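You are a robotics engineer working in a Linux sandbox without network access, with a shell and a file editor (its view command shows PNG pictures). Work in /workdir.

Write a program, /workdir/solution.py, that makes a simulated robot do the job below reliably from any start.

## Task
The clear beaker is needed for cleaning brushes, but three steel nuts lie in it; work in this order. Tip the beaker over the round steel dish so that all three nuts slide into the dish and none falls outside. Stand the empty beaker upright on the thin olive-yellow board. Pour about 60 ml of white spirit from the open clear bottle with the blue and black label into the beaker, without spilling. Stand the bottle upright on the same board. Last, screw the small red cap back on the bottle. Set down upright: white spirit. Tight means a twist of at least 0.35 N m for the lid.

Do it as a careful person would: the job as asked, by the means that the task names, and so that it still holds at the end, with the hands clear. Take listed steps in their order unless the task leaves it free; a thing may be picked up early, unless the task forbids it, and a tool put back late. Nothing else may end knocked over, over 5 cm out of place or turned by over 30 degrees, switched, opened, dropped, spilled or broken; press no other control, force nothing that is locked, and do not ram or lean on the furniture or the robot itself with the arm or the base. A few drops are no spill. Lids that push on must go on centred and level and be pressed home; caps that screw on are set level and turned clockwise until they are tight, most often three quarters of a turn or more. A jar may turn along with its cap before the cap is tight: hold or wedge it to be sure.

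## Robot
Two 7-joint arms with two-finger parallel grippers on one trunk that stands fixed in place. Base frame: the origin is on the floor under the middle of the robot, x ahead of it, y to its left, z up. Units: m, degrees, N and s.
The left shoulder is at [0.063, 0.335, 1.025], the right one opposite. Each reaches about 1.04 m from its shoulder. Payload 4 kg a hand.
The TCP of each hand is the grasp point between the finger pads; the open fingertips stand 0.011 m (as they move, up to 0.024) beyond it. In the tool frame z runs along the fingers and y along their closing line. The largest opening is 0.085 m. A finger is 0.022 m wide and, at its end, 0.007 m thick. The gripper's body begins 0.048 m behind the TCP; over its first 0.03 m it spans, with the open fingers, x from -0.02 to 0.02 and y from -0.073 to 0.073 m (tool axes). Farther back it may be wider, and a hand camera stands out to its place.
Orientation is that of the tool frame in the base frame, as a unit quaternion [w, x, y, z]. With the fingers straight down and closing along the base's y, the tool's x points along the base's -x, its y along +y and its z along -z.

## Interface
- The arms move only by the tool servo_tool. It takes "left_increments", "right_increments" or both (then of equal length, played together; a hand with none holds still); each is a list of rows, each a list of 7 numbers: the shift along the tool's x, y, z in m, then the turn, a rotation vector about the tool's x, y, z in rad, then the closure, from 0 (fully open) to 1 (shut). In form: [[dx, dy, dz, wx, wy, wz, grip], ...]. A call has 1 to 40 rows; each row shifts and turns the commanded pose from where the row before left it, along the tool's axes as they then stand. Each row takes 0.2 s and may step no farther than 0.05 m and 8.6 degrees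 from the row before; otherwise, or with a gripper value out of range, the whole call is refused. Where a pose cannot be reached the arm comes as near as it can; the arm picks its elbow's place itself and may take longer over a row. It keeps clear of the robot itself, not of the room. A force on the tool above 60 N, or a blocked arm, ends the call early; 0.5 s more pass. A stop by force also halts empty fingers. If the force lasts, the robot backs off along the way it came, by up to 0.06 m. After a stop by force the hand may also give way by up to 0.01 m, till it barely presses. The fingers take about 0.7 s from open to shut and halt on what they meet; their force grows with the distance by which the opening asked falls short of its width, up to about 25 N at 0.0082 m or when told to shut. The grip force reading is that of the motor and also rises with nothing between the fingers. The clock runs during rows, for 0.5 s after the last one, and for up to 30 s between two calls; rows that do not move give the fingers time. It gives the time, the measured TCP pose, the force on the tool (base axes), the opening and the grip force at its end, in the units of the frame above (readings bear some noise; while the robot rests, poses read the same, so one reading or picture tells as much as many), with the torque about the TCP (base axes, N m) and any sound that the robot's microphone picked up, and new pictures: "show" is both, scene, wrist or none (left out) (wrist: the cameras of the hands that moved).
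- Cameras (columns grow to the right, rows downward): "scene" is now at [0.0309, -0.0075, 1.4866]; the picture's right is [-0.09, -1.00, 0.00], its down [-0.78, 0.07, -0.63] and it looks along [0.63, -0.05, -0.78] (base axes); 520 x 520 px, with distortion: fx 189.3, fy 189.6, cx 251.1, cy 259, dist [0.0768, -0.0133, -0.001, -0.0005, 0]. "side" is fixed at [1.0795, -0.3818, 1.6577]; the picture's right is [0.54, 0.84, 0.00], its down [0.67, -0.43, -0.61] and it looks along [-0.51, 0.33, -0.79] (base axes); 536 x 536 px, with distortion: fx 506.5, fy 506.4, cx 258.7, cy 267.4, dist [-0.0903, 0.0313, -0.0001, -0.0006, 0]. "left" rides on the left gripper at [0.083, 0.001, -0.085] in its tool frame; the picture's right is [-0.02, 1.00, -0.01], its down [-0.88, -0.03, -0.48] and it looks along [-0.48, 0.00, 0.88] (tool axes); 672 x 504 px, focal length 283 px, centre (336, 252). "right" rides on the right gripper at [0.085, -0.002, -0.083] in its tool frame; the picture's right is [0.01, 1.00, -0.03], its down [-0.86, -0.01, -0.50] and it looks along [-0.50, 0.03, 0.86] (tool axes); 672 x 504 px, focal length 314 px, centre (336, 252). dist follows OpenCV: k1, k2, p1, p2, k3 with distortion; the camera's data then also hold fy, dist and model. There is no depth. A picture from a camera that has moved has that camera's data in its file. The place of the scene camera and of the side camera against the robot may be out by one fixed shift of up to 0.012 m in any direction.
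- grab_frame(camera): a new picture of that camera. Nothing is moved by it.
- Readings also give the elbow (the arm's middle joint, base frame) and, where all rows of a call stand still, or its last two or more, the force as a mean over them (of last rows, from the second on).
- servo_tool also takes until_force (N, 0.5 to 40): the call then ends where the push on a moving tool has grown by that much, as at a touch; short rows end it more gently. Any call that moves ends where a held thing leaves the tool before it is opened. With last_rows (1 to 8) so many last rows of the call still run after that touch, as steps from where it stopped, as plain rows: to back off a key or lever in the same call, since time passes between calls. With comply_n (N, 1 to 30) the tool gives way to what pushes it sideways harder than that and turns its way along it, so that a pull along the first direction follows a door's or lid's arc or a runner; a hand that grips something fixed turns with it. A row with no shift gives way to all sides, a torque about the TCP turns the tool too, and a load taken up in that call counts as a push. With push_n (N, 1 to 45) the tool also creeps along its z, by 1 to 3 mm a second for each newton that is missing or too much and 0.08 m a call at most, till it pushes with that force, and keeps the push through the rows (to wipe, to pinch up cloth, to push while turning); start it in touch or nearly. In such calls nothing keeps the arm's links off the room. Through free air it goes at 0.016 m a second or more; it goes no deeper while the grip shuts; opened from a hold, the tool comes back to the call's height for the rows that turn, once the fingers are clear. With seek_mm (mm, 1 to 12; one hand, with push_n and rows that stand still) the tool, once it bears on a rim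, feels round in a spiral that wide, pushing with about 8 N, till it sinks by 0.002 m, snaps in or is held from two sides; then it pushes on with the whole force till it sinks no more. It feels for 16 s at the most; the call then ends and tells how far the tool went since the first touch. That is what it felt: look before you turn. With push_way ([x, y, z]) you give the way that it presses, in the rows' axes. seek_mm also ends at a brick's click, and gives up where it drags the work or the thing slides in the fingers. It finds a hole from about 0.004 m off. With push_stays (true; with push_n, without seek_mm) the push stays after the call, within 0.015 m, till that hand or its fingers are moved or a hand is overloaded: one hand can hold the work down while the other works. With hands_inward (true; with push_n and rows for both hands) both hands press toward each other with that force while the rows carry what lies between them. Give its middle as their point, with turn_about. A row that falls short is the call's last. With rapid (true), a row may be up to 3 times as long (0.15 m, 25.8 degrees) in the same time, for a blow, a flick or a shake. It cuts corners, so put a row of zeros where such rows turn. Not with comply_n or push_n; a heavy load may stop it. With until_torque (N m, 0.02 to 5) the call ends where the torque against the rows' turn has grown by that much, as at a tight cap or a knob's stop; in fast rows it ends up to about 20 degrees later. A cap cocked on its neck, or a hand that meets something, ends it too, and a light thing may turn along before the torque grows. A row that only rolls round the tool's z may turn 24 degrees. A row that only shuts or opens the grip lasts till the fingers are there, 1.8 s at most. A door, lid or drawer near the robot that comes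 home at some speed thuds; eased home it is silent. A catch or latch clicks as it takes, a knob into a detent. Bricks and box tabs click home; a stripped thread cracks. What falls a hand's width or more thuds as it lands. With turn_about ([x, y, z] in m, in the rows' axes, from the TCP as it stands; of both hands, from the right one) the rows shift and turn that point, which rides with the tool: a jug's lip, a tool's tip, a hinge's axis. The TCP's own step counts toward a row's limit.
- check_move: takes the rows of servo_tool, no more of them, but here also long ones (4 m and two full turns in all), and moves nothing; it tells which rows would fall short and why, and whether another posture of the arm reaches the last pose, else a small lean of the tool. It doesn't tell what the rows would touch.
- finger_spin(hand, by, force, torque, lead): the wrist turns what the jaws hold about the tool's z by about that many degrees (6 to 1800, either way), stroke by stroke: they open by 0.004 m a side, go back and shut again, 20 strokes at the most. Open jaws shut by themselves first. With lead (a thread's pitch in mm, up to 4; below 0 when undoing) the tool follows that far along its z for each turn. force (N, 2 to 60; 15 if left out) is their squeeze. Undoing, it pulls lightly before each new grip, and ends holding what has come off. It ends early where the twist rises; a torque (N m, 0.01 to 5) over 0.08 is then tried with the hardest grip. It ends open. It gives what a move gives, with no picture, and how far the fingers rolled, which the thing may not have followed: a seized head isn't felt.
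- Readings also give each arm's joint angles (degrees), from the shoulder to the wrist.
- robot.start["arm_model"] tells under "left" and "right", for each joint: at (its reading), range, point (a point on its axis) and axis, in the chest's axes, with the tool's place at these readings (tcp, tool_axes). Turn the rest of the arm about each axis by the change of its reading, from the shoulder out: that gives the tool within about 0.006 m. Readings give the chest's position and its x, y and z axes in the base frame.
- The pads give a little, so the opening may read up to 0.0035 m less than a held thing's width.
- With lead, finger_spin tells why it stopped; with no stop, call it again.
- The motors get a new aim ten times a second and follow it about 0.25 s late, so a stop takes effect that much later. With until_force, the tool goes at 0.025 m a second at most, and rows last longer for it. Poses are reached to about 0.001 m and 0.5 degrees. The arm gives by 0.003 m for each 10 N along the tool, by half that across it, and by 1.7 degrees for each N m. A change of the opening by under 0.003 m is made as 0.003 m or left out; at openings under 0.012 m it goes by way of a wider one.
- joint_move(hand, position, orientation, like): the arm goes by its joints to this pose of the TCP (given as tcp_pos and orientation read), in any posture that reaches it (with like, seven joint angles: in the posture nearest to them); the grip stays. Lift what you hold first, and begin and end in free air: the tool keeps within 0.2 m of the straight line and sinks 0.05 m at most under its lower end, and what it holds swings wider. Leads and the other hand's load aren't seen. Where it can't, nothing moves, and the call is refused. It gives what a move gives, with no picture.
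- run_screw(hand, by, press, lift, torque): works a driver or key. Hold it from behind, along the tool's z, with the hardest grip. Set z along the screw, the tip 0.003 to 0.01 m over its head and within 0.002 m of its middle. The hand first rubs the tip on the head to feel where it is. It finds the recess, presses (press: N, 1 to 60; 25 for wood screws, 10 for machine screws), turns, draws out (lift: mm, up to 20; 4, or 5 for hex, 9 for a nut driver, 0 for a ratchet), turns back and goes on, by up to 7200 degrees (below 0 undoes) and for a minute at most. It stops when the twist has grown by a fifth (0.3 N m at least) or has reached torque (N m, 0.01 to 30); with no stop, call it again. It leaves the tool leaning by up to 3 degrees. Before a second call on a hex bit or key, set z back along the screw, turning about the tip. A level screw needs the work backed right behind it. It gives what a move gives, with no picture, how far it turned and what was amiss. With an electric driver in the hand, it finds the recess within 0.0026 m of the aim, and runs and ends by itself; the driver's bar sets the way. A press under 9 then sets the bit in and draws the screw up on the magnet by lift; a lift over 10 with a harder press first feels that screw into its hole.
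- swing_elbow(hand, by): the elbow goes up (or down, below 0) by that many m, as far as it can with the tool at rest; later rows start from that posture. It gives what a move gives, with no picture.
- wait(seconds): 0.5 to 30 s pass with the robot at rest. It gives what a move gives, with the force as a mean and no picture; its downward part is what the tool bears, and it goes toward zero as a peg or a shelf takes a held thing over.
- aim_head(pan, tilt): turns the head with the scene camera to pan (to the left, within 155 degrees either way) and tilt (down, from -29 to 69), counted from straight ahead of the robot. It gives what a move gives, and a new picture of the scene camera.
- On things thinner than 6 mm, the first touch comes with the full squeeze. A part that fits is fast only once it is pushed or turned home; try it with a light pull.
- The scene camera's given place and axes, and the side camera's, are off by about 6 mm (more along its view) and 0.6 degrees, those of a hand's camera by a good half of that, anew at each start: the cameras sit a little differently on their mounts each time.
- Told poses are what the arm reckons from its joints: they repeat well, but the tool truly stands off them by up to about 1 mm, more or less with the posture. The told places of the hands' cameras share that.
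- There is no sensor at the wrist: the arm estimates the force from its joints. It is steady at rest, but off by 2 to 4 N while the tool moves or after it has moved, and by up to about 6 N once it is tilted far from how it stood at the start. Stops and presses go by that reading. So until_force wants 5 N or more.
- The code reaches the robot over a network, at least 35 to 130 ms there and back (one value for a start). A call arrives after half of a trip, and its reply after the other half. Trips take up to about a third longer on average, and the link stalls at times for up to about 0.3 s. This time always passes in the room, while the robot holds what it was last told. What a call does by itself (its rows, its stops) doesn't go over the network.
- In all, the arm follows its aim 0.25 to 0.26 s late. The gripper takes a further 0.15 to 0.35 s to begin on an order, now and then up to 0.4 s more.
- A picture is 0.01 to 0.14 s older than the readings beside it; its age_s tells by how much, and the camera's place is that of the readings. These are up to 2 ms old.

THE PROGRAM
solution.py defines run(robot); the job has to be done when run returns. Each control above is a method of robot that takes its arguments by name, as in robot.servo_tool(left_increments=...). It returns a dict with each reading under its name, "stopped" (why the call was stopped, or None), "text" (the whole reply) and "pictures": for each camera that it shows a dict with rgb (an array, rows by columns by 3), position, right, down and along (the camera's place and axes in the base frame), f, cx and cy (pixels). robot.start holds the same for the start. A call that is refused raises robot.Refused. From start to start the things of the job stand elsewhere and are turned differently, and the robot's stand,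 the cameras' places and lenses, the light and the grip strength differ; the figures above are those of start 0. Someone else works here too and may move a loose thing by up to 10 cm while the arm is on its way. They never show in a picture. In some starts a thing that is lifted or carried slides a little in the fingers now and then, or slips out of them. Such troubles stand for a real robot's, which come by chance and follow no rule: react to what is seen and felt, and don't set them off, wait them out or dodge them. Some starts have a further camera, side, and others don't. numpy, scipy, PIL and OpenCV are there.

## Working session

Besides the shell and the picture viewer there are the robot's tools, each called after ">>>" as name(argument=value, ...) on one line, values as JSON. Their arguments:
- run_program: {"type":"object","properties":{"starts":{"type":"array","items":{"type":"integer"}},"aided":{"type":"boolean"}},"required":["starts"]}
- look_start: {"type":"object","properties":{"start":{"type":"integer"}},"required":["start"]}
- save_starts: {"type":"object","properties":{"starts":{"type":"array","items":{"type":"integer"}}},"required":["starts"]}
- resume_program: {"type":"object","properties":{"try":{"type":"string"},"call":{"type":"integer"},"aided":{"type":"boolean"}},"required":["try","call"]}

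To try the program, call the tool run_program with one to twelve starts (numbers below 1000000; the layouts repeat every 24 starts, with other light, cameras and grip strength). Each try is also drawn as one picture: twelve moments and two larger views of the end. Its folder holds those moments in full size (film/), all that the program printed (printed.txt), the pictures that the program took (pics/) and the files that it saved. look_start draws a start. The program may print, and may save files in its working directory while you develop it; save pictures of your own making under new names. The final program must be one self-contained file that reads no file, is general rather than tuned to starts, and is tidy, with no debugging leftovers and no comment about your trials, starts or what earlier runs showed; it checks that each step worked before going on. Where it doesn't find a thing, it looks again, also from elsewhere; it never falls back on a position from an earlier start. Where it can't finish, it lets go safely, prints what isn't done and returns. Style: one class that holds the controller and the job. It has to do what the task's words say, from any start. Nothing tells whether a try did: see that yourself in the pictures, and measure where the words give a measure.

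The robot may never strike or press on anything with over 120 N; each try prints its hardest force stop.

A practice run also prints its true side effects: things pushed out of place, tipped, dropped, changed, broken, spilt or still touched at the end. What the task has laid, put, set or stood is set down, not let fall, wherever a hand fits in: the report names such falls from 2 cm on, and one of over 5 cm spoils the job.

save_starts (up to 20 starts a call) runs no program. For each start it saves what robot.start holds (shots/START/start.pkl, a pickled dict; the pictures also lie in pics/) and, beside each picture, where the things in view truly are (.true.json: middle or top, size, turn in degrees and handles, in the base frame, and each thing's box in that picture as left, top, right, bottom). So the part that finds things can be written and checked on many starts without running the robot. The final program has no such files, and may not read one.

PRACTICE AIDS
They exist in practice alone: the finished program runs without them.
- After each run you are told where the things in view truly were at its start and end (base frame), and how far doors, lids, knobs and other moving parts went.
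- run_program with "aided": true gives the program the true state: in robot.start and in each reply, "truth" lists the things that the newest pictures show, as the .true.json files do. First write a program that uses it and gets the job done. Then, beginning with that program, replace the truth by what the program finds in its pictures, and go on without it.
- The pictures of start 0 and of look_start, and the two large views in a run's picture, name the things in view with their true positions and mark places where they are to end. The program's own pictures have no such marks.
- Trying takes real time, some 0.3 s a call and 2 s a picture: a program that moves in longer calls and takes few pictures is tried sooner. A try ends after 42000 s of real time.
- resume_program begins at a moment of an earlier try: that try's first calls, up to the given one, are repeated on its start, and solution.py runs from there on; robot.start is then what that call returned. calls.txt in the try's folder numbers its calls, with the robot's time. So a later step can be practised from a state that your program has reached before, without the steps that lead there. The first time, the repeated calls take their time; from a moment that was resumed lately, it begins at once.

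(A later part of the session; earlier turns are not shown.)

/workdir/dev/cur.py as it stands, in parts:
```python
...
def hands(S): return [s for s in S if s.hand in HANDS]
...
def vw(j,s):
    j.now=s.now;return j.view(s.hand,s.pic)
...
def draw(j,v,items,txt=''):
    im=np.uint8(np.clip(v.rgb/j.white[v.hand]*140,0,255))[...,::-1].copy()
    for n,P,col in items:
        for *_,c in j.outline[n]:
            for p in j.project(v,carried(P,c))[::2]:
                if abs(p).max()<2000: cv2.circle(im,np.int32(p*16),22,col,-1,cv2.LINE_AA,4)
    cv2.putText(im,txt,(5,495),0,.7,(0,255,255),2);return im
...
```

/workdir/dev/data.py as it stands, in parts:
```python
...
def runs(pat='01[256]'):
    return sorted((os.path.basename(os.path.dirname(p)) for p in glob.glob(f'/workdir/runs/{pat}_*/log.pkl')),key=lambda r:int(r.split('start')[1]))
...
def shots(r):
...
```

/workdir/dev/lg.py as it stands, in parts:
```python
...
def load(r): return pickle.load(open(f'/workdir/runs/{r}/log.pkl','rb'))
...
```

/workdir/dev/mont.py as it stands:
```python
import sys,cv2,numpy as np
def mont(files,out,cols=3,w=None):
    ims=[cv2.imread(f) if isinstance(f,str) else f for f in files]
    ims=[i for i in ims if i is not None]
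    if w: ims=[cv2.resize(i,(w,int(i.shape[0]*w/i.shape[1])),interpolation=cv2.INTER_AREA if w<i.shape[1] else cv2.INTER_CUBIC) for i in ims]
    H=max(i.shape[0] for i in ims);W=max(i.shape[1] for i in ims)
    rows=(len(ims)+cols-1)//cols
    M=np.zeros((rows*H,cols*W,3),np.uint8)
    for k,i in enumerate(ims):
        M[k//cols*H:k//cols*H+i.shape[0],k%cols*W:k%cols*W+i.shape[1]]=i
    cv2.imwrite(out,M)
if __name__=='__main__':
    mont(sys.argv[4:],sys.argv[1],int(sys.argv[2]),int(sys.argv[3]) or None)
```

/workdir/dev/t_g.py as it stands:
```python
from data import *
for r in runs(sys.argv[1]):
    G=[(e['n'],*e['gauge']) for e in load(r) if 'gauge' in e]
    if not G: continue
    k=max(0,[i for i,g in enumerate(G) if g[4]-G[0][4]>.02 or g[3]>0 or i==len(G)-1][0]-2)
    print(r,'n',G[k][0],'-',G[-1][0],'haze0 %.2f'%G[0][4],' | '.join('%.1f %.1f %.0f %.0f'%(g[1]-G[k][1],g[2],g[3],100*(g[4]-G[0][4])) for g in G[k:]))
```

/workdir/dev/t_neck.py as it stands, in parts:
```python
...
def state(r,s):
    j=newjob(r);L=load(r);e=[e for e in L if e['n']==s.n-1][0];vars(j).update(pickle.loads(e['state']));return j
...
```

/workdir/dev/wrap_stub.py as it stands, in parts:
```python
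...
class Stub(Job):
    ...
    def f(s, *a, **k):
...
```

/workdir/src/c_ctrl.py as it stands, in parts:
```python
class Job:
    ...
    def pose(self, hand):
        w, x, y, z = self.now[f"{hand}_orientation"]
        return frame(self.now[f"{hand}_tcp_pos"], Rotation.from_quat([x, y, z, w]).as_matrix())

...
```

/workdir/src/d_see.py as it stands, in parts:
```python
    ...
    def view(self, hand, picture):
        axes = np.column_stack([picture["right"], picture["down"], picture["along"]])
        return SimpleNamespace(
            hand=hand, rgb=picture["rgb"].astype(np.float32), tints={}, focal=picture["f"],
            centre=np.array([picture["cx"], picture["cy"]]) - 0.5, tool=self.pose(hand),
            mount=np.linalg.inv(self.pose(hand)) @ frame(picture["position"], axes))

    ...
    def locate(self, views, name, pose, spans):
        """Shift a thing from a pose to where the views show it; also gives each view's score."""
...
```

```bash
cd /workdir && cat dev/t_neck.py dev/wrap.py dev/data.py dev/lg.py; cat runs/031_start241/printed.txt | cut -c1-200 | head -80
```

```text
from cur import *
import sys
np.set_printoptions(precision=1,suppress=True,linewidth=200)
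def state(r,s):
    j=newjob(r);L=load(r);e=[e for e in L if e['n']==s.n-1][0];vars(j).update(pickle.loads(e['state']));return j
if __name__=='__main__':
  for r in runs(sys.argv[1]):
    S=hands(shots(r))
    for s in S:
        if s.tag.endswith('pour/look') or ('bring_over' in s.tag and 'pour' in s.tag):
            j=state(r,s);j.now=s.now
            if 'bottle' not in s.T: continue
            t=s.T['bottle'];P=j.pose('right')@j.load['right'].seat;G=j.goal['right']@j.load['right'].seat
            c=carried(P,.1215*UP[None])[0]
            print(r,s.n,s.hand[0],'tilt goal %.1f meas %.1f true %s'%(np.degrees(np.arccos(G[2,2])),np.degrees(np.arccos(P[2,2])),t['tilt']),'cerr',(t['centre']-c)*1e3,'meas-goal neck',(carried(P,.22*UP[None])-carried(G,.22*UP[None]))[0]*1e3,'beaker err',(j.at['beaker']-foot(s.T['beaker']))*1e3 if 'beaker' in s.T else '')
  print(t)


# ======== practice wrapper
import pickle, time, traceback, inspect
np.set_printoptions(precision=4, suppress=True, linewidth=170)
NAMES = {'beaker': 'lab beaker', 'dish': 'steel parts dish', 'bottle': 'white spirit bottle', 'cap': 'lid', 'board': 'painted hardboard offcut'}
class Spy:
    def __init__(s, r):
        s.job = None; s.r = r; s.start = r.start; s.Refused = r.Refused; s.log = []; s.T = {}; s.n = 0; s.clock = 0; s.fresh = {}
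        s.note('start', {}, r.start)
    def note(s, name, kw, rep):
        tag = '/'.join(f.function for f in inspect.stack(0)[2:12][::-1] if f.function not in ('run', 'call', '<module>', '<listcomp>', 'main', '_run_module_as_main', '_run_code'))
        d = {k: v for k, v in rep.items() if k not in ('pictures', 'text')}
        d['cams'] = {c: {k: v for k, v in p.items() if k != 'rgb'} for c, p in (rep.get('pictures') or {}).items()}
        s.log.append(dict(n=s.n, call=name, kw=kw, tag=tag, rep=d))
        s.clock = rep.get('clock', s.clock)
        if rep.get('pictures'):
            for t in rep.get('truth') or []:
                s.T[t['name']] = t; s.fresh[t['name']] = s.n
            s.nuts = [t['centre'] for t in rep.get('truth') or [] if 'nut' in t['name']]
        if rep.get('heard'): print('  HEARD', s.n, tag, rep['heard'])
        if rep.get('stopped') and 'as much as was asked' not in rep['stopped'] and 'it sank' not in rep['stopped'] and 'squeeze' not in tag: print('  STOP', s.n, tag[-40:], s.clock, rep['stopped'][11:100])
        for k in rep:
            if 'out of reach' in k: print('  REACH', s.n, tag, k[:60], str(rep[k])[:60])
    def __getattr__(s, name):
        def call(**kw):
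            if s.job: s.log[-1]['state'] = pickle.dumps({k: v for k, v in vars(s.job).items() if k not in ('robot', 'now', 'first_views')})
            s.n += 1
            try: rep = getattr(s.r, name)(**kw)
            except s.Refused as e:
                print('  REFUSED', s.n, name, str(e)[:150]); raise
            s.note(name, kw, rep); return rep
        return call
def tfoot(t): return np.array([*t['centre'][:2], t['foot_top_z'][0]])
class Watch(Job):
    DRY = False
    def truth(s, name):
        return s.robot.T[NAMES[name]] if s.robot.fresh.get(NAMES[name]) == s.robot.n else None
    def track(s, name, views):
        Job.track(s, name, views); t = s.truth(name)
        if t and (np.linalg.norm(s.at[name] - tfoot(t)) > .007 or t['tilt'] > 2): print('  OFF', name, s.robot.n, ((s.at[name] - tfoot(t)) * 1e3).round(), t['tilt'])
    def check_load(s, hand):
        d = Job.check_load(s, hand); L = s.load[hand]; t = s.truth(L.name); e = np.zeros(3)
        if t: e = np.array(t['centre']) - carried(s.pose(hand) @ L.seat, HEIGHT[L.name] / 2 * UP[None])[0]
        if d > .004 or np.linalg.norm(e) > .007: print('  SLID', L.name, s.robot.n, round(d * 1e3), 'err', (e * 1e3).round())
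        return d
    def find_neck(s, views, pose):
        d = Job.find_neck(s, views, pose)
        if np.linalg.norm(d) > .009: print(' neck', s.robot.n, (d * 1e3).round())
        return d
    def gauge(s, view):
        g = Job.gauge(s, view); P = s.pose('right') @ s.load['right'].seat
        s.robot.log[-1]['gauge'] = (s.now['clock'], np.degrees(np.arccos(P[2, 2])), *g); return g
    def meter(s, pose_at):
        if not s.DRY: Job.meter(s, pose_at)
    def servo(s, hand, poses, **o):
        if 'seek_mm' in o: print(' seek', s.robot.n)
        return Job.servo(s, hand, poses, **o)
KIND = Watch
def main(job): job.run()
def run(robot):
    spy = Spy(robot); t0 = time.time()
    try:
        job = spy.job = KIND(spy); main(job)

    except Exception: traceback.print_exc(limit=-3)
    finally:
        pickle.dump(spy.log, open('log.pkl', 'wb')); print('calls', spy.n, 'clock', spy.clock, 'real', round(time.time() - t0))
import sys,glob,os,pickle,cv2,numpy as np
from types import SimpleNamespace as NS
from lg import load
NAMES={'beaker':'lab beaker','dish':'steel parts dish','bottle':'white spirit bottle','cap':'lid','board':'painted hardboard offcut'}
def runs(pat='01[256]'):
    return sorted((os.path.basename(os.path.dirname(p)) for p in glob.glob(f'/workdir/runs/{pat}_*/log.pkl')),key=lambda r:int(r.split('start')[1]))
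class Shot(NS):
    @property
    def pic(s): return dict(s.cam,rgb=cv2.imread(s.file)[...,::-1].copy())
def shots(r):
    L=load(r);out=[];F={c:sorted(glob.glob(f'/workdir/runs/{r}/pics/*_{c}.png'),key=lambda f:int(os.path.basename(f).split('_')[0])) for c in('left','right','scene','side')};now=None
    for e in L:
        if 'clock' in e['rep']: now=e['rep']
        for c,cam in e['rep']['cams'].items():
            if not F[c]: continue
            T={k:t for t in e['rep'].get('truth') or [] for k,v in NAMES.items() if t['name']==v}
            out.append(Shot(run=r,n=e['n'],tag=e['tag'].replace('_run_module_as_main/','').replace('_run_code/',''),hand=c,cam=cam,file=F[c].pop(0),T=T,now=now,state=e.get('state')))
    return out
def foot(t): return np.array([*t['centre'][:2],t['foot_top_z'][0]])
if __name__=='__main__':
    from mont import mont
    S=[s for s in shots(sys.argv[1]) if s.hand in('left','right')]
    S=[s for s in S if s.n in eval(sys.argv[2])]
    A=[]
    for s in S:
        im=cv2.imread(s.file);cv2.putText(im,'%d %s %s'%(s.n,s.hand[0],s.tag[-40:]),(5,20),0,.7,(0,255,0),2);A.append(im)
    mont(A,'/tmp/a.png',int(sys.argv[3]),int(sys.argv[4]))
import pickle,sys,glob,numpy as np
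np.set_printoptions(precision=4,suppress=True,linewidth=200)
def load(r): return pickle.load(open(f'/workdir/runs/{r}/log.pkl','rb'))
if __name__=='__main__':
    L=load(sys.argv[1]);a,b=int(sys.argv[2]),int(sys.argv[3]);h=sys.argv[4];nm=sys.argv[5:] 
    o='left' if h=='right' else 'right'
    for e in L[a:b]:
        r=e['rep'];s='%d %s %s'%(e['n'],e['call'][:5],'/'.join(e['tag'].split('/')[-3:]))
        if 'clock' in r: s+=' t%.1f %s F%s T%s w%s %s oT%s %s'%(r['clock'],r[h+'_tcp_pos'],r[h+'_ft_force'],r[h+'_wrist_torque'][2],r[h+'_grip_width'],r[h+'_grip_force'],r[o+'_wrist_torque'][2],'STOP' if r['stopped'] else '')
        for t in r.get('truth') or []:
            if any(n in t['name'] for n in nm) and r['cams']: s+=' %s %s %s'%(t['centre'],t['yaw'],t['tilt'])
        print(s)
  SLID beaker 23 7 err [ 3. -2.  0.]
Could not pour 60 ml of white spirit: the bottle's neck is not in sight
Could not pour 60 ml of white spirit: the bottle's neck is not in sight
Could not pour 60 ml of white spirit: the bottle's neck is not in sight
 neck 279 [-14. -18.   6.]
The beaker holds about 64 ml.
The job is done.
calls 368 clock 417.2 real 6973
```

```bash
cd /workdir/dev && cat cur.py && cat > t_nk2.py <<'E'
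from t_neck import *
import sys
for r in runs(sys.argv[1]):
    if len(sys.argv)>2 and not r.endswith('start'+sys.argv[2]): continue
    S=hands(shots(r));out=[]
    for s in S:
        if s.hand=='left' and (s.tag.endswith('pour/look') or s.tag.endswith('meter/look')):
            j=state(r,s);j.now=s.now
            v=j.view('left',s.pic);P=j.pose('right')@j.load['right'].seat
            place,sc=j.locate([v],'neck',P,(.016,.016))
            near,sc0=j.locate([v],'neck',P,(.003,.003))
            t=s.T.get('bottle')
            out.append('%d:%.0f/%s %.2f(%.2f) %.0f'%(s.n,np.degrees(np.arccos(P[2,2])),'%.0f'%t['tilt'] if t else '-',sc[0],sc0[0],1e3*np.linalg.norm(place-P[:3,3])))
    print(r,' | '.join(out),flush=True)
E
python t_nk2.py 031
```

```text
import glob
exec(compile(''.join(open(f).read() for f in sorted(glob.glob('/workdir/src/*.py'))),'/workdir/solution.py','exec'))
from data import *
import time
def newjob(r):
    d=load(r)[0]['rep'];d['pictures']={h:dict(d['cams'][h],rgb=np.zeros((2,2,3))) for h in HANDS};return Job(NS(start=d))
def hands(S): return [s for s in S if s.hand in HANDS]
def pmap(f,xs):
    import multiprocessing as mp
    cv2.setNumThreads(1)
    with mp.get_context('fork').Pool(2) as p: return p.map(f,xs,1)
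def vw(j,s):
    j.now=s.now;return j.view(s.hand,s.pic)
def caljob(r):
    j=newjob(r);vars(j).update(pickle.load(open('/tmp/cal.pkl','rb'))[r]);return j
def survey(j,S): return [vw(j,s) for s in S if s.n==0 or s.tag.startswith('survey')]
def truebench(S): return [foot(s.T['board'])[2] for s in S if 'board' in s.T][0]
def draw(j,v,items,txt=''):
    im=np.uint8(np.clip(v.rgb/j.white[v.hand]*140,0,255))[...,::-1].copy()
    for n,P,col in items:
        for *_,c in j.outline[n]:
            for p in j.project(v,carried(P,c))[::2]:
                if abs(p).max()<2000: cv2.circle(im,np.int32(p*16),22,col,-1,cv2.LINE_AA,4)
    cv2.putText(im,txt,(5,495),0,.7,(0,255,255),2);return im
def pick(r,tag,hand,k=0):
    r=[x for x in runs() if x.endswith('start%d'%r)][-1] if isinstance(r,int) else r
    S=hands(shots(r));s=[s for s in S if tag in s.tag and s.hand[0]==hand][k];j=caljob(r);return j,s,vw(j,s)
from mont import mont
031_start203 79:60/60 0.30(0.30) 5 | 84:68/68 0.43(0.43) 4 | 89:70/69 0.44(0.44) 0 | 94:71/71 0.42(0.42) 1 | 99:72/72 0.45(0.45) 1 | 104:74/74 0.38(0.38) 2 | 109:76/75 0.36(0.36) 2 | 114:77/76 0.38(0.38) 1
031_start206 78:60/60 0.51(0.51) 2 | 83:68/68 0.38(0.38) 2 | 88:70/69 0.37(0.37) 1 | 93:71/71 0.34(0.34) 1 | 98:72/72 0.35(0.35) 1 | 103:74/74 0.31(0.31) 2 | 108:75/75 0.29(0.29) 3 | 113:77/77 0.26(0.26) 2 | 118:78/78 0.21(0.21) 6 | 123:80/80 0.20(0.20) 3 | 153:67/67 0.34(0.34) 3
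031_start207 85:60/60 0.37(0.37) 2 | 90:68/68 0.34(0.35) 2 | 95:70/69 0.34(0.34) 3 | 100:71/71 0.29(0.29) 2 | 105:73/72 0.32(0.32) 3 | 110:74/74 0.34(0.35) 1 | 115:76/75 0.28(0.29) 1 | 120:77/77 0.28(0.28) 2 | 125:78/78 0.28(0.27) 1 | 130:80/80 0.31(0.31) 1 | 135:81/81 0.28(0.28) 3 | 165:70/70 0.29(0.29) 5
031_start219 98:60/60 0.44(0.44) 3 | 103:68/68 0.37(0.37) 4 | 108:69/70 0.35(0.35) 4 | 113:71/71 0.37(0.37) 3 | 118:73/73 0.34(0.34) 4 | 123:74/74 0.33(0.33) 7 | 128:76/76 0.34(0.34) 5 | 133:77/77 0.37(0.37) 5 | 138:79/79 0.33(0.33) 3 | 143:80/80 0.34(0.34) 6 | 165:69/70 0.33(0.34) 5 | 179:67/68 0.33(0.33) 6
031_start221 88:60/60 0.39(0.39) 3 | 93:68/68 0.33(0.33) 3 | 98:69/70 0.35(0.35) 2 | 103:71/71 0.26(0.26) 4 | 108:72/72 0.29(0.29) 5 | 113:74/74 0.28(0.28) 1 | 118:75/75 0.29(0.28) 1 | 123:77/77 0.27(0.27) 1 | 128:79/79 0.28(0.28) 2 | 133:80/80 0.29(0.29) 2 | 138:81/81 0.28(0.28) 2 | 160:70/70 0.30(0.30) 2
031_start222 92:60/60 0.31(0.31) 0 | 97:68/68 0.36(0.36) 1 | 102:69/69 0.33(0.33) 1 | 107:71/71 0.33(0.33) 1 | 112:73/73 0.35(0.35) 2 | 117:74/74 0.33(0.33) 1 | 122:76/76 0.33(0.33) 2 | 127:77/77 0.32(0.32) 1 | 132:79/78 0.32(0.32) 2 | 137:80/80 0.30(0.30) 1 | 159:69/69 0.34(0.34) 1
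031_start232 77:60/60 0.43(0.43) 2 | 82:68/68 0.38(0.38) 3 | 87:70/70 0.36(0.36) 6 | 92:71/71 0.36(0.36) 3 | 97:73/73 0.35(0.35) 6 | 102:74/74 0.33(0.33) 5 | 107:76/76 0.33(0.33) 5 | 112:77/77 0.30(0.30) 7 | 117:78/78 0.30(0.30) 3 | 139:67/67 0.37(0.37) 4
031_start236 78:60/60 0.40(0.40) 4 | 83:68/68 0.61(0.61) 1 | 88:70/70 0.58(0.58) 3 | 93:71/71 0.57(0.57) 1 | 98:73/73 0.55(0.55) 1 | 103:74/74 0.49(0.49) 1 | 108:76/76 0.52(0.52) 1 | 113:77/77 0.50(0.50) 1 | 139:65/65 0.48(0.48) 2
031_start240 77:60/60 0.45(0.45) 4 | 82:68/68 0.52(0.52) 4 | 87:70/69 0.51(0.51) 4 | 92:71/71 0.49(0.49) 5 | 97:73/72 0.48(0.48) 4 | 102:74/74 0.48(0.48) 4 | 107:76/75 0.46(0.46) 4 | 112:77/77 0.46(0.46) 4 | 117:78/78 0.42(0.42) 4 | 122:80/80 0.36(0.36) 4 | 127:82/81 0.34(0.34) 3
031_start241 83:60/60 0.28(0.28) 2 | 88:68/68 0.12(0.12) 3 | 93:70/69 0.12(0.12) 6 | 98:71/71 0.15(0.15) 5 | 103:73/72 0.15(0.15) 6 | 108:74/74 0.15(0.15) 3 | 113:76/75 0.14(0.14) 2 | 118:77/77 0.15(0.15) 1 | 123:78/78 0.22(0.22) 2 | 128:80/80 0.18(0.18) 2 | 154:69/69 0.05(0.05) 9 | 172:60/60 0.30(0.30) 2 | 243:73/68 0.03(0.03) 10 | 261:60/56 0.02(0.02) 6 | 279:60/56 0.28(0.03) 23
031_start255 83:60/60 0.29(0.29) 2 | 88:68/68 0.41(0.41) 2 | 93:70/69 0.41(0.41) 3 | 98:71/71 0.37(0.37) 6 | 103:73/72 0.34(0.34) 5 | 108:74/74 0.32(0.32) 1 | 113:76/76 0.36(0.36) 2 | 118:77/77 0.35(0.35) 5 | 123:78/78 0.34(0.34) 1 | 128:80/80 0.34(0.34) 2
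031_start258 106:60/60 0.30(0.30) 3 | 111:68/68 0.63(0.63) 3 | 116:70/69 0.62(0.62) 4 | 121:71/71 0.57(0.57) 4 | 126:73/73 0.54(0.54) 4 | 131:74/74 0.52(0.52) 4 | 136:75/75 0.42(0.42) 2 | 141:77/77 0.39(0.39) 2 | 167:66/66 0.57(0.57) 2
```

```bash
cd /workdir/dev && python data.py 031_start241 "[83,88,123,154,243,279]" 3 672 && python lg.py 031_start241 128 330 right bottle | grep -v "gauge\|contents" | cut -c1-170 | awk 'NR%1==0' | sed 's/_run_module_as_main//' | head -110 | cut -c1-150; python t_g.py 031 2>/dev/null | grep -A3 241 | cut -c1-900
```

```text
128 grab_ meter/meter/look [0.703, -0.094, 0.876] -134.0 80
129 servo meter/servo/servo t164.5 [0.7159, -0.111, 0.8758] F[-0.6, 2.0, -6.0] T-0.6 w0.0675 16.0 oT0.3 
133 servo meter/servo/servo t166.2 [0.717, -0.1098, 0.8764] F[-0.3, 0.7, -6.1] T-0.4 w0.0675 15.8 oT0.31 
137 servo meter/servo/servo t167.4 [0.7173, -0.1097, 0.878] F[-0.1, 1.6, -7.0] T-0.46 w0.0675 15.0 oT0.3 
141 servo meter/servo/servo t168.3 [0.7173, -0.1093, 0.8792] F[-0.1, 1.3, -8.3] T-0.46 w0.0675 15.7 oT0.3 
145 servo meter/servo/servo t169.3 [0.7187, -0.1087, 0.8805] F[-1.1, 1.4, -7.9] T-0.55 w0.0675 15.4 oT0.3 
149 servo pour/servo/servo t171.8 [0.7031, -0.1157, 0.8641] F[1.2, 2.3, -6.7] T-0.33 w0.0675 15.1 oT0.29 
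150 wait attempt/pour t172.8 [0.7035, -0.1155, 0.8639] F[0.5, 2.5, -7.0] T-0.42 w0.0675 15.0 oT0.32 
154 grab_ attempt/pour/look [0.693, -0.098, 0.87] -133.0 69
155 servo jaws/servo/servo t174.1 [0.7035, -0.1155, 0.864] F[0.5, 2.4, -6.9] T-0.42 w0.0675 14.4 oT0.31 
156 servo jaws/servo/servo t175.1 [0.7035, -0.1155, 0.864] F[0.6, 2.3, -7.0] T-0.41 w0.0675 15.0 oT0.3 
157 servo move/servo/servo t179.0 [0.6413, -0.1169, 0.9113] F[-0.2, 3.0, -5.4] T-0.8 w0.0675 15.0 oT0.29 
158 grab_ check_load/check_load/look [0.643, -0.115, 0.932] -142.0 0
159 servo jaws/servo/servo t180.1 [0.6412, -0.1167, 0.9112] F[-0.2, 3.0, -5.7] T-0.79 w0.0675 14.6 oT0.32 
160 servo jaws/servo/servo t181.1 [0.6413, -0.1168, 0.9112] F[0.0, 2.8, -5.8] T-0.75 w0.0675 14.4 oT0.31 
161 servo move/servo/servo t184.2 [0.6412, -0.1168, 0.9111] F[-0.5, 2.7, -6.3] T-0.8 w0.0675 14.7 oT-0.02 
162 joint watch_beaker/travel/swing_to t186.1 [0.6413, -0.1169, 0.9113] F[-0.8, 3.3, -6.2] T-0.9 w0.0675 14.5 oT0.12 
163 servo move/servo/servo t187.7 [0.6413, -0.1168, 0.9113] F[-0.7, 3.1, -6.4] T-0.86 w0.0675 14.8 oT0.41 
164 grab_ pour/watch_beaker/look [0.643, -0.115, 0.932] -142.0 0
165 check bring_over/tipping/reachable
166 servo move/servo/servo t189.1 [0.6413, -0.1168, 0.9112] F[-0.6, 3.1, -6.3] T-0.85 w0.0675 14.5 oT0.42 
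167 grab_ check_load/check_load/look [0.643, -0.115, 0.932] -142.0 0
168 grab_ pour/bring_over/look [0.643, -0.115, 0.932] -142.0 0
169 servo move/servo/servo t192.9 [0.6924, -0.1179, 0.873] F[-1.1, 2.1, -5.9] T-0.63 w0.0675 15.1 oT0.42 
170 grab_ check_load/check_load/look [0.684, -0.1, 0.882] -133.0 60
171 grab_ pour/bring_over/look [0.685, -0.1, 0.882] -133.0 60
172 grab_ attempt/pour/look [0.685, -0.1, 0.882] -133.0 60
173 servo move/servo/servo t196.7 [0.7158, -0.1108, 0.8764] F[0.8, 2.7, -7.3] T-0.49 w0.0675 14.0 oT0.42 
177 servo meter/servo/servo t197.7 [0.7164, -0.1096, 0.877] F[0.7, 1.6, -6.7] T-0.42 w0.0675 14.1 oT0.4 
181 servo meter/servo/servo t198.7 [0.7168, -0.11, 0.8788] F[-0.7, 1.6, -7.0] T-0.49 w0.0675 13.7 oT0.41 
185 servo meter/servo/servo t199.6 [0.7168, -0.1097, 0.8784] F[-0.2, 1.9, -7.1] T-0.42 w0.0675 13.7 oT0.4 
189 servo meter/servo/servo t200.6 [0.7172, -0.1098, 0.8799] F[0.2, 2.2, -7.2] T-0.45 w0.0675 14.1 oT0.39 
193 servo meter/servo/servo t201.6 [0.7173, -0.1089, 0.8796] F[0.1, 1.3, -7.3] T-0.35 w0.0675 13.8 oT0.42 
197 servo meter/servo/servo t202.6 [0.7188, -0.1094, 0.8808] F[-0.7, 1.5, -6.7] T-0.52 w0.0675 14.2 oT0.42 
201 servo meter/servo/servo t203.5 [0.7176, -0.1085, 0.8814] F[-0.6, 2.2, -7.7] T-0.5 w0.0675 13.9 oT0.4 
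205 servo meter/servo/servo t204.5 [0.7179, -0.1085, 0.8819] F[-0.6, 2.3, -7.6] T-0.52 w0.0675 14.3 oT0.41 
209 servo meter/servo/servo t205.4 [0.7184, -0.1085, 0.8833] F[-0.1, 2.1, -6.8] T-0.48 w0.0675 13.5 oT0.4 
213 servo meter/servo/servo t206.4 [0.7193, -0.1079, 0.884] F[0.0, 2.2, -7.1] T-0.55 w0.0675 14.1 oT0.4 
217 servo meter/servo/servo t207.3 [0.7193, -0.1076, 0.8841] F[-0.1, 1.8, -6.9] T-0.48 w0.0675 14.4 oT0.41 
221 servo meter/servo/servo t208.3 [0.7198, -0.1074, 0.8855] F[-0.4, 1.7, -7.2] T-0.53 w0.0675 13.7 oT0.41 
225 servo meter/servo/servo t209.3 [0.72, -0.1078, 0.8865] F[-0.3, 1.9, -7.3] T-0.56 w0.0675 14.2 oT0.41 
229 servo meter/servo/servo t210.3 [0.7198, -0.1062, 0.8877] F[0.3, 1.9, -7.1] T-0.51 w0.0675 14.0 oT0.41 
233 servo meter/servo/servo t211.6 [0.7202, -0.1064, 0.8879] F[-0.5, 1.7, -7.1] T-0.51 w0.0675 13.6 oT0.41 
237 servo meter/servo/servo t212.6 [0.7203, -0.1064, 0.8892] F[-0.5, 2.1, -7.4] T-0.58 w0.0675 13.8 oT0.41 
238 servo pour/servo/servo t213.9 [0.7073, -0.1139, 0.866] F[-0.3, 0.7, -6.4] T-0.36 w0.0675 13.6 oT0.39 
239 wait attempt/pour t215.0 [0.7073, -0.1138, 0.8655] F[-0.4, 0.7, -6.4] T-0.36 w0.0675 14.0 oT0.41 
243 grab_ attempt/pour/look [0.695, -0.098, 0.872] -120.0 68
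244 servo jaws/servo/servo t216.2 [0.7073, -0.1138, 0.8657] F[-0.5, 0.9, -6.5] T-0.38 w0.0673 13.6 oT0.4 
245 servo jaws/servo/servo t217.2 [0.7073, -0.1138, 0.8656] F[-0.5, 0.9, -6.3] T-0.39 w0.0673 13.7 oT0.4 
246 servo move/servo/servo t221.3 [0.6406, -0.1164, 0.9104] F[0.3, 1.7, -7.1] T-0.59 w0.0668 11.8 oT0.41 
247 grab_ check_load/check_load/look [0.64, -0.116, 0.93] -135.0 11
248 servo jaws/servo/servo t222.4 [0.6408, -0.1161, 0.9109] F[0.1, 1.5, -7.0] T-0.58 w0.0668 12.5 oT0.4 
249 servo jaws/servo/servo t223.4 [0.6408, -0.1161, 0.9108] F[0.3, 1.4, -6.7] T-0.56 w0.0668 12.8 oT0.4 
250 servo move/servo/servo t226.5 [0.6409, -0.1162, 0.9109] F[0.2, 1.0, -6.3] T-0.55 w0.0668 12.7 oT0.07 
251 joint watch_beaker/travel/swing_to t228.6 [0.6413, -0.1164, 0.911] F[-0.4, 0.9, -6.6] T-0.56 w0.0668 12.4 oT0.27 
252 servo move/servo/servo t230.1 [0.6412, -0.1164, 0.911] F[-0.5, 1.1, -6.6] T-0.6 w0.0668 11.8 oT0.18 
253 grab_ pour/watch_beaker/look [0.64, -0.116, 0.931] -135.0 11
254 check bring_over/tipping/reachable
255 servo move/servo/servo t231.6 [0.6412, -0.1163, 0.9109] F[-0.4, 1.0, -6.7] T-0.58 w0.0668 12.5 oT0.17 
256 grab_ check_load/check_load/look [0.64, -0.116, 0.931] -135.0 11
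257 grab_ pour/bring_over/look [0.64, -0.116, 0.931] -135.0 11
258 servo move/servo/servo t235.4 [0.6926, -0.1173, 0.8735] F[-0.7, 1.6, -5.9] T-0.56 w0.0673 12.8 oT0.15 
259 grab_ check_load/check_load/look [0.683, -0.103, 0.883] -120.0 56
260 grab_ pour/bring_over/look [0.683, -0.103, 0.883] -120.0 56
261 grab_ attempt/pour/look [0.683, -0.103, 0.883] -120.0 56
262 servo jaws/servo/servo t236.6 [0.6927, -0.1174, 0.8735] F[-0.7, 1.5, -5.3] T-0.56 w0.0673 13.6 oT0.16 
263 servo jaws/servo/servo t237.6 [0.6926, -0.1174, 0.8734] F[-0.7, 1.6, -5.6] T-0.56 w0.0673 13.0 oT0.17 
264 servo move/servo/servo t241.1 [0.6409, -0.1159, 0.9109] F[0.9, 2.2, -6.3] T-0.37 w0.0668 12.3 oT0.15 
265 grab_ check_load/check_load/look [0.64, -0.116, 0.931] -135.0 11
266 servo jaws/servo/servo t242.2 [0.6411, -0.1161, 0.9111] F[1.1, 2.1, -7.1] T-0.38 w0.0668 11.9 oT0.15 
267 servo jaws/servo/servo t243.1 [0.6411, -0.1161, 0.9111] F[0.8, 2.0, -6.8] T-0.39 w0.0668 12.3 oT0.14 
268 servo move/servo/servo t246.3 [0.6411, -0.1161, 0.9109] F[1.1, 2.2, -6.8] T-0.42 w0.0668 12.8 oT0.12 
269 joint watch_beaker/travel/swing_to t248.2 [0.6412, -0.1162, 0.9111] F[0.6, 2.8, -6.7] T-0.55 w0.0668 12.5 oT0.34 
270 servo move/servo/servo t249.7 [0.6411, -0.1161, 0.9111] F[0.7, 2.6, -6.8] T-0.51 w0.0668 12.4 oT0.18 
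271 grab_ pour/watch_beaker/look [0.64, -0.116, 0.931] -135.0 11
272 check bring_over/tipping/reachable
273 servo move/servo/servo t251.2 [0.6411, -0.1161, 0.911] F[0.8, 2.6, -6.7] T-0.5 w0.0668 12.3 oT0.18 
274 grab_ check_load/check_load/look [0.64, -0.116, 0.931] -135.0 11
275 grab_ pour/bring_over/look [0.64, -0.116, 0.931] -135.0 11
276 servo move/servo/servo t254.9 [0.6925, -0.1181, 0.873] F[-1.0, 3.2, -5.6] T-0.69 w0.0673 13.5 oT0.18 
277 grab_ check_load/check_load/look [0.683, -0.103, 0.883] -120.0 56
278 grab_ pour/bring_over/look [0.683, -0.103, 0.883] -120.0 56
279 grab_ attempt/pour/look [0.683, -0.103, 0.883] -120.0 56
280 servo move/servo/servo t259.4 [0.739, -0.0865, 0.8834] F[-0.6, 0.9, -6.2] T-0.4 w0.0673 12.8 oT0.17 
284 servo pour/servo/servo t261.2 [0.726, -0.0961, 0.8639] F[0.0, 1.6, -6.5] T-0.56 w0.0673 13.0 oT0.16 
285 wait attempt/pour t262.2 [0.7261, -0.0962, 0.8641] F[0.1, 1.5, -6.3] T-0.55 w0.0673 13.0 oT0.17 
289 servo move/servo/servo t266.9 [0.64, -0.1169, 0.9107] F[0.2, 1.0, -6.3] T-0.38 w0.0668 12.7 oT0.18 
290 grab_ check_load/check_load/look [0.643, -0.115, 0.93] -135.0 1
291 servo move/servo/servo t268.6 [0.641, -0.1166, 0.9107] F[0.2, 1.1, -6.9] T-0.4 w0.0668 12.5 oT0.25 
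292 joint stand_bottle/travel/swing_to t273.3 [0.6409, -0.1166, 0.9107] F[-0.6, 1.1, -6.8] T-0.44 w0.0668 12.1 oT0.12 
293 servo move/servo/servo t275.7 [0.6172, -0.1196, 0.9117] F[-0.4, 1.1, -6.0] T-0.4 w0.0668 12.4 oT0.11 
294 grab_ check_load/check_load/look [0.62, -0.119, 0.931] -165.0 1
295 grab_ stand_bottle/put_on_board/look [0.62, -0.119, 0.931] -165.0 1
296 servo lower/servo/servo t279.7 [0.6179, -0.1203, 0.8785] F[0.6, 0.4, -6.5] T-0.38 w0.0668 12.2 oT0.13 
297 servo lower/servo/servo t281.6 [0.6181, -0.1197, 0.8725] F[1.0, 0.5, -5.7] T-0.47 w0.0668 12.3 oT0.11 STOP
298 servo jaws/servo/servo t283.1 [0.6182, -0.1197, 0.8725] F[0.5, 0.2, -3.3] T-0.44 w0.0853 0.0 oT0.11 
299 servo jaws/servo/servo t284.1 [0.6181, -0.1197, 0.8724] F[0.5, 0.3, -3.2] T-0.45 w0.0853 0.1 oT0.13 
300 servo move/servo/servo t286.1 [0.5478, -0.1214, 0.875] F[2.2, 1.2, -3.1] T-0.52 w0.0853 0.0 oT0.12 
301 grab_ stand_bottle/put_on_board/look [0.621, -0.119, 0.892] -165.0 0
302 servo move/servo/servo t287.6 [0.528, -0.1209, 0.9052] F[0.4, 0.8, -4.4] T-0.3 w0.0853 0.1 oT0.12 
303 servo move/servo/servo t290.2 [0.5285, -0.1218, 1.1058] F[0.6, 0.1, -3.6] T-0.27 w0.0853 0.1 oT0.12 
304 joint cap_bottle/travel/swing_to t294.7 [0.4999, -0.33, 1.1008] F[0.3, 1.8, -2.3] T-0.39 w0.0853 0.1 oT0.18 
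305 joint approach/travel/swing_to t303.5 [0.5, -0.3296, 1.1003] F[-0.2, 0.8, -2.7] T-0.28 w0.0853 0.1 oT0.24 
306 servo move/servo/servo t304.8 [0.5, -0.3297, 1.1003] F[-0.2, 0.7, -2.7] T-0.26 w0.0853 0.1 oT0.13 
307 grab_ cap_bottle/approach/look [0.621, -0.119, 0.892] -165.0 0
308 servo move/servo/servo t307.0 [0.5, -0.3297, 1.1003] F[0.0, 0.7, -2.7] T-0.26 w0.0853 0.0 oT0.33 
309 grab_ cap_bottle/approach/look [0.621, -0.119, 0.892] -165.0 0
310 servo move/servo/servo t309.3 [0.5, -0.3297, 1.1003] F[0.0, 0.7, -2.8] T-0.26 w0.0853 0.0 oT0.35 
311 servo jaws/servo/servo t310.9 [0.4999, -0.3297, 1.1003] F[0.0, 0.7, -2.9] T-0.26 w0.0853 0.1 oT0.36 
312 servo jaws/servo/servo t311.8 [0.4999, -0.3296, 1.1003] F[0.1, 0.9, -2.9] T-0.27 w0.0853 0.1 oT0.35 
031_start241 n 126 - 288 haze0 -0.72 0.0 80.1 0 0 | 0.0 80.1 0 0 | 1.4 81.4 0 3 | 1.4 81.4 0 4 | 1.4 81.4 0 5 | 3.1 82.2 0 14 | 3.1 82.2 21 13 | 3.1 82.2 0 12 | 4.3 82.9 20 15 | 4.3 82.9 0 14 | 4.3 82.9 0 17 | 5.2 83.6 28 23 | 5.2 83.6 19 22 | 5.2 83.6 27 22 | 6.2 84.4 35 27 | 6.2 84.4 37 27 | 6.2 84.4 40 27 | 9.7 69.4 47 28 | 9.7 69.4 47 28 | 9.7 69.4 45 28 | 33.6 82.2 45 27 | 33.6 82.2 45 28 | 33.6 82.2 46 28 | 34.6 82.8 46 28 | 34.6 82.8 45 27 | 34.6 82.8 46 28 | 35.6 83.1 46 28 | 35.6 83.1 45 28 | 35.6 83.1 46 27 | 36.5 83.6 45 28 | 36.5 83.6 46 28 | 36.5 83.6 46 28 | 37.5 83.6 45 28 | 37.5 83.6 47 28 | 37.5 83.6 46 28 | 38.5 84.1 46 28 | 38.5 84.1 46 28 | 38.5 84.1 45 28 | 39.5 84.5 46 28 | 39.5 84.5 46 28 | 39.5 84.5 46 27 | 40.4 85.0 46 28 | 40.4 85.0 45 28 | 40.4 85.0 46 27 | 41.4 85.0 46 28 | 41.4 85.0 47 28 | 41.4 85.0 45 28 | 42.3 85.6 44 27 | 42.3 85.6 45 27 | 42.3 85.6 47 28
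031_start255 n 122 - 161 haze0 -0.45 0.0 78.3 0 -0 | 1.4 80.0 0 0 | 1.4 80.0 0 3 | 1.4 80.0 0 4 | 2.8 81.8 0 11 | 2.8 81.8 0 11 | 2.8 81.8 0 9 | 3.8 82.2 26 14 | 3.8 82.2 30 15 | 3.8 82.2 28 14 | 5.1 82.2 24 19 | 5.1 82.2 31 19 | 5.1 82.2 24 19 | 6.5 82.2 27 20 | 6.5 82.2 27 19 | 6.5 82.2 31 20 | 7.5 82.9 38 22 | 7.5 82.9 45 22 | 7.5 82.9 33 21 | 8.5 83.6 46 22 | 8.5 83.6 42 22 | 8.5 83.6 44 23 | 9.8 83.6 55 23 | 9.8 83.6 53 23 | 9.8 83.6 57 23 | 12.7 68.6 61 23 | 12.7 68.6 58 23 | 12.7 68.6 59 23
031_start258 n 138 - 196 haze0 -0.45 0.0 77.1 0 0 | 0.0 77.1 0 0 | 0.0 77.1 0 4 | 1.6 78.4 0 9 | 1.6 78.4 0 9 | 1.6 78.4 0 8 | 3.0 79.0 18 10 | 3.0 79.0 0 10 | 3.0 79.0 23 12 | 4.2 79.9 0 16 | 4.2 79.9 19 17 | 4.2 79.9 26 17 | 5.4 80.5 33 19 | 5.4 80.5 38 19 | 5.4 80.5 43 19 | 7.0 80.5 42 20 | 7.0 80.5 52 21 | 7.0 80.5 44 21 | 10.3 65.6 53 20 | 10.3 65.6 53 20 | 10.3 65.6 53 20 | 13.5 78.6 52 20 | 13.5 78.6 52 20 | 13.5 78.6 53 20 | 14.8 78.6 53 20 | 14.8 78.6 53 20 | 14.8 78.6 53 20 | 16.0 79.1 54 20 | 16.0 79.1 54 20 | 16.0 79.1 53 20 | 17.4 79.5 49 20 | 17.4 79.5 52 20 | 17.4 79.5 56 21 | 18.7 79.8 56 20 | 18.7 79.8 56 20 | 18.7 79.8 58 20 | 20.2 79.9 57 21 | 20.2 79.9 57 21 | 20.2 79.9 59 20 | 23.7 65.2 60 20 | 23.7 65.2 59 20 | 23.7 65.2 60 20
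```

View /tmp/a.png

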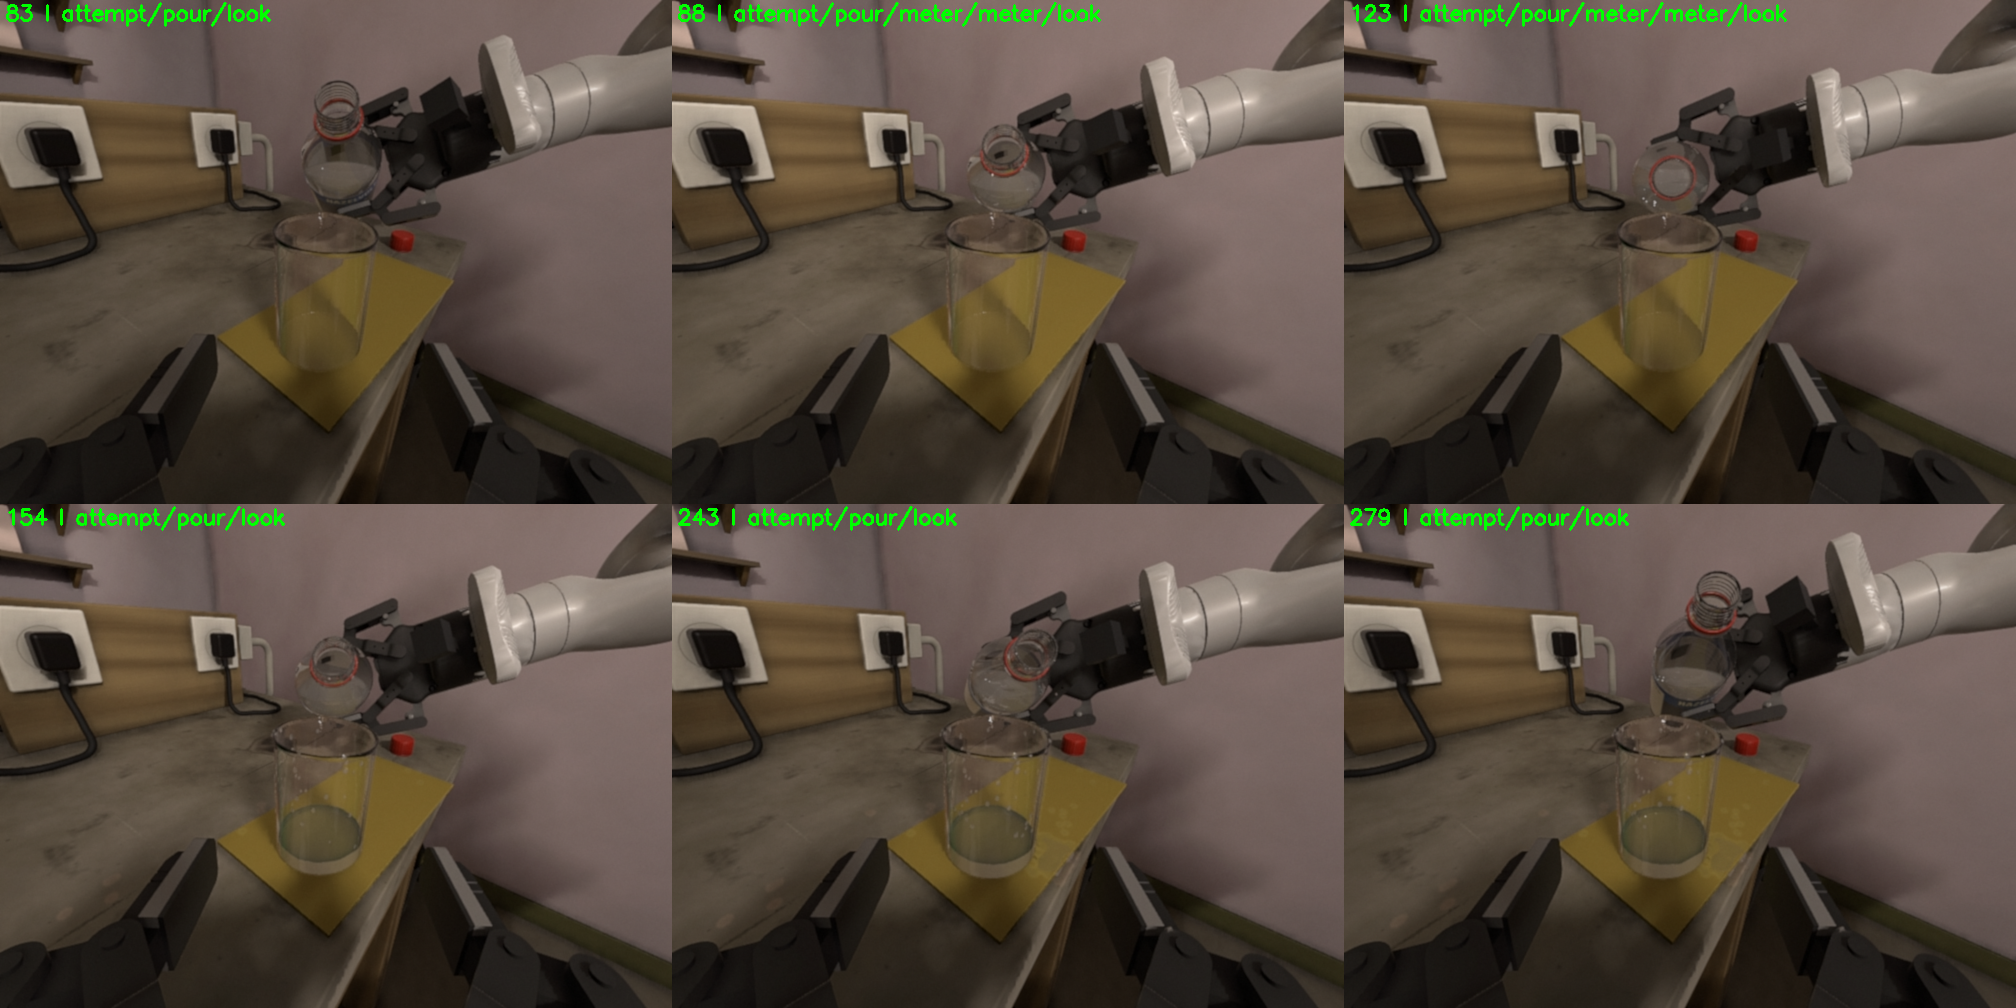

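```bash
cd /workdir/dev; python - <<'E'
from cur import *
S=[s for s in hands(shots('031_start241')) if 172<=s.n<=243 and s.hand=='left']
print(' '.join('%d:%s/%s'%(s.n,s.T['bottle']['yaw'],s.T['bottle']['tilt']) for s in S[::3]))
L=load('031_start241');print(' '.join('%d:%.0f'%(e['n'],e['gauge'][2]) for e in L if 'gauge' in e and e['n']>200))
A=[]
for s in S[1::3]:
    im=cv2.imread(s.file)[90:410,240:440];cv2.putText(im,str(s.n),(5,20),0,.7,(0,255,0),2);A.append(cv2.convertScaleAbs(im,alpha=1.5))
mont(A,'/tmp/a.png',9,220)
E
ls ../runs/031_start241; grep -il "spil" ../runs/031_start241/*.* 
```

```text
172:-133.0/60 176:-121.0/77 180:-122.0/78 184:-121.0/78 188:-122.0/79 192:-122.0/79 196:-122.0/79 200:-122.0/79 204:-122.0/80 208:-122.0/80 212:-122.0/81 216:-122.0/81 220:-122.0/81 224:-122.0/81 228:-122.0/82 232:-122.0/82 236:-122.0/83 242:-120.0/68
202:46 203:45 204:46 206:46 207:47 208:45 210:44 211:45 212:47 214:44 215:45 216:47 218:46 219:45 220:46 222:47 223:46 224:46 226:47 227:45 228:47 230:44 231:46 232:47 234:48 235:44 236:45 240:47 241:47 242:47 281:67 282:64 283:68 286:64 287:64 288:64
calls.txt
film
film.png
log.pkl
pics
printed.txt
solution.py
```

View /tmp/a.png

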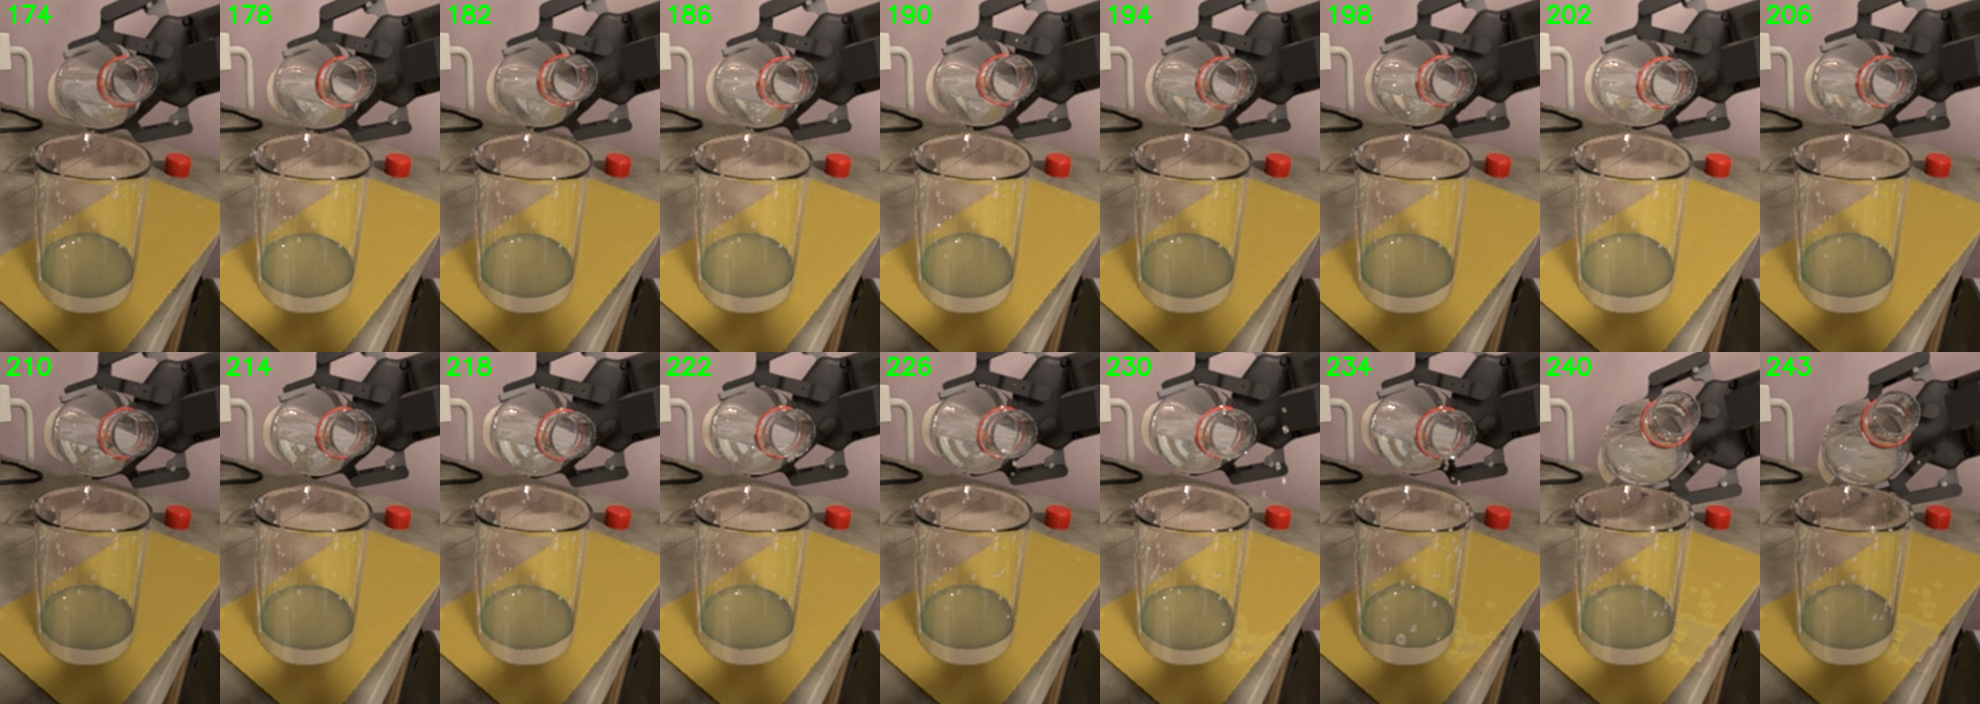

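```bash
cd /workdir/dev && python - <<'E'
from t_neck import *
r='031_start241'
A=[]
for s in hands(shots(r)):
    if s.n in (158,170,247,259,277,290):
        j=state(r,s);v=vw(j,s);L=j.load['right'];w=s.now['right_grip_width']
        tool=v.tool@np.diag([1,(w+.0025)/.076,1,1])
        A.append(draw(j,v,[('bottle',tool@L.seat,(0,0,255))],'%d %s'%(s.n,s.T['bottle']['tilt'])))
mont(A,'/tmp/a.png',3,640)
E
```

```text
(no output)
```

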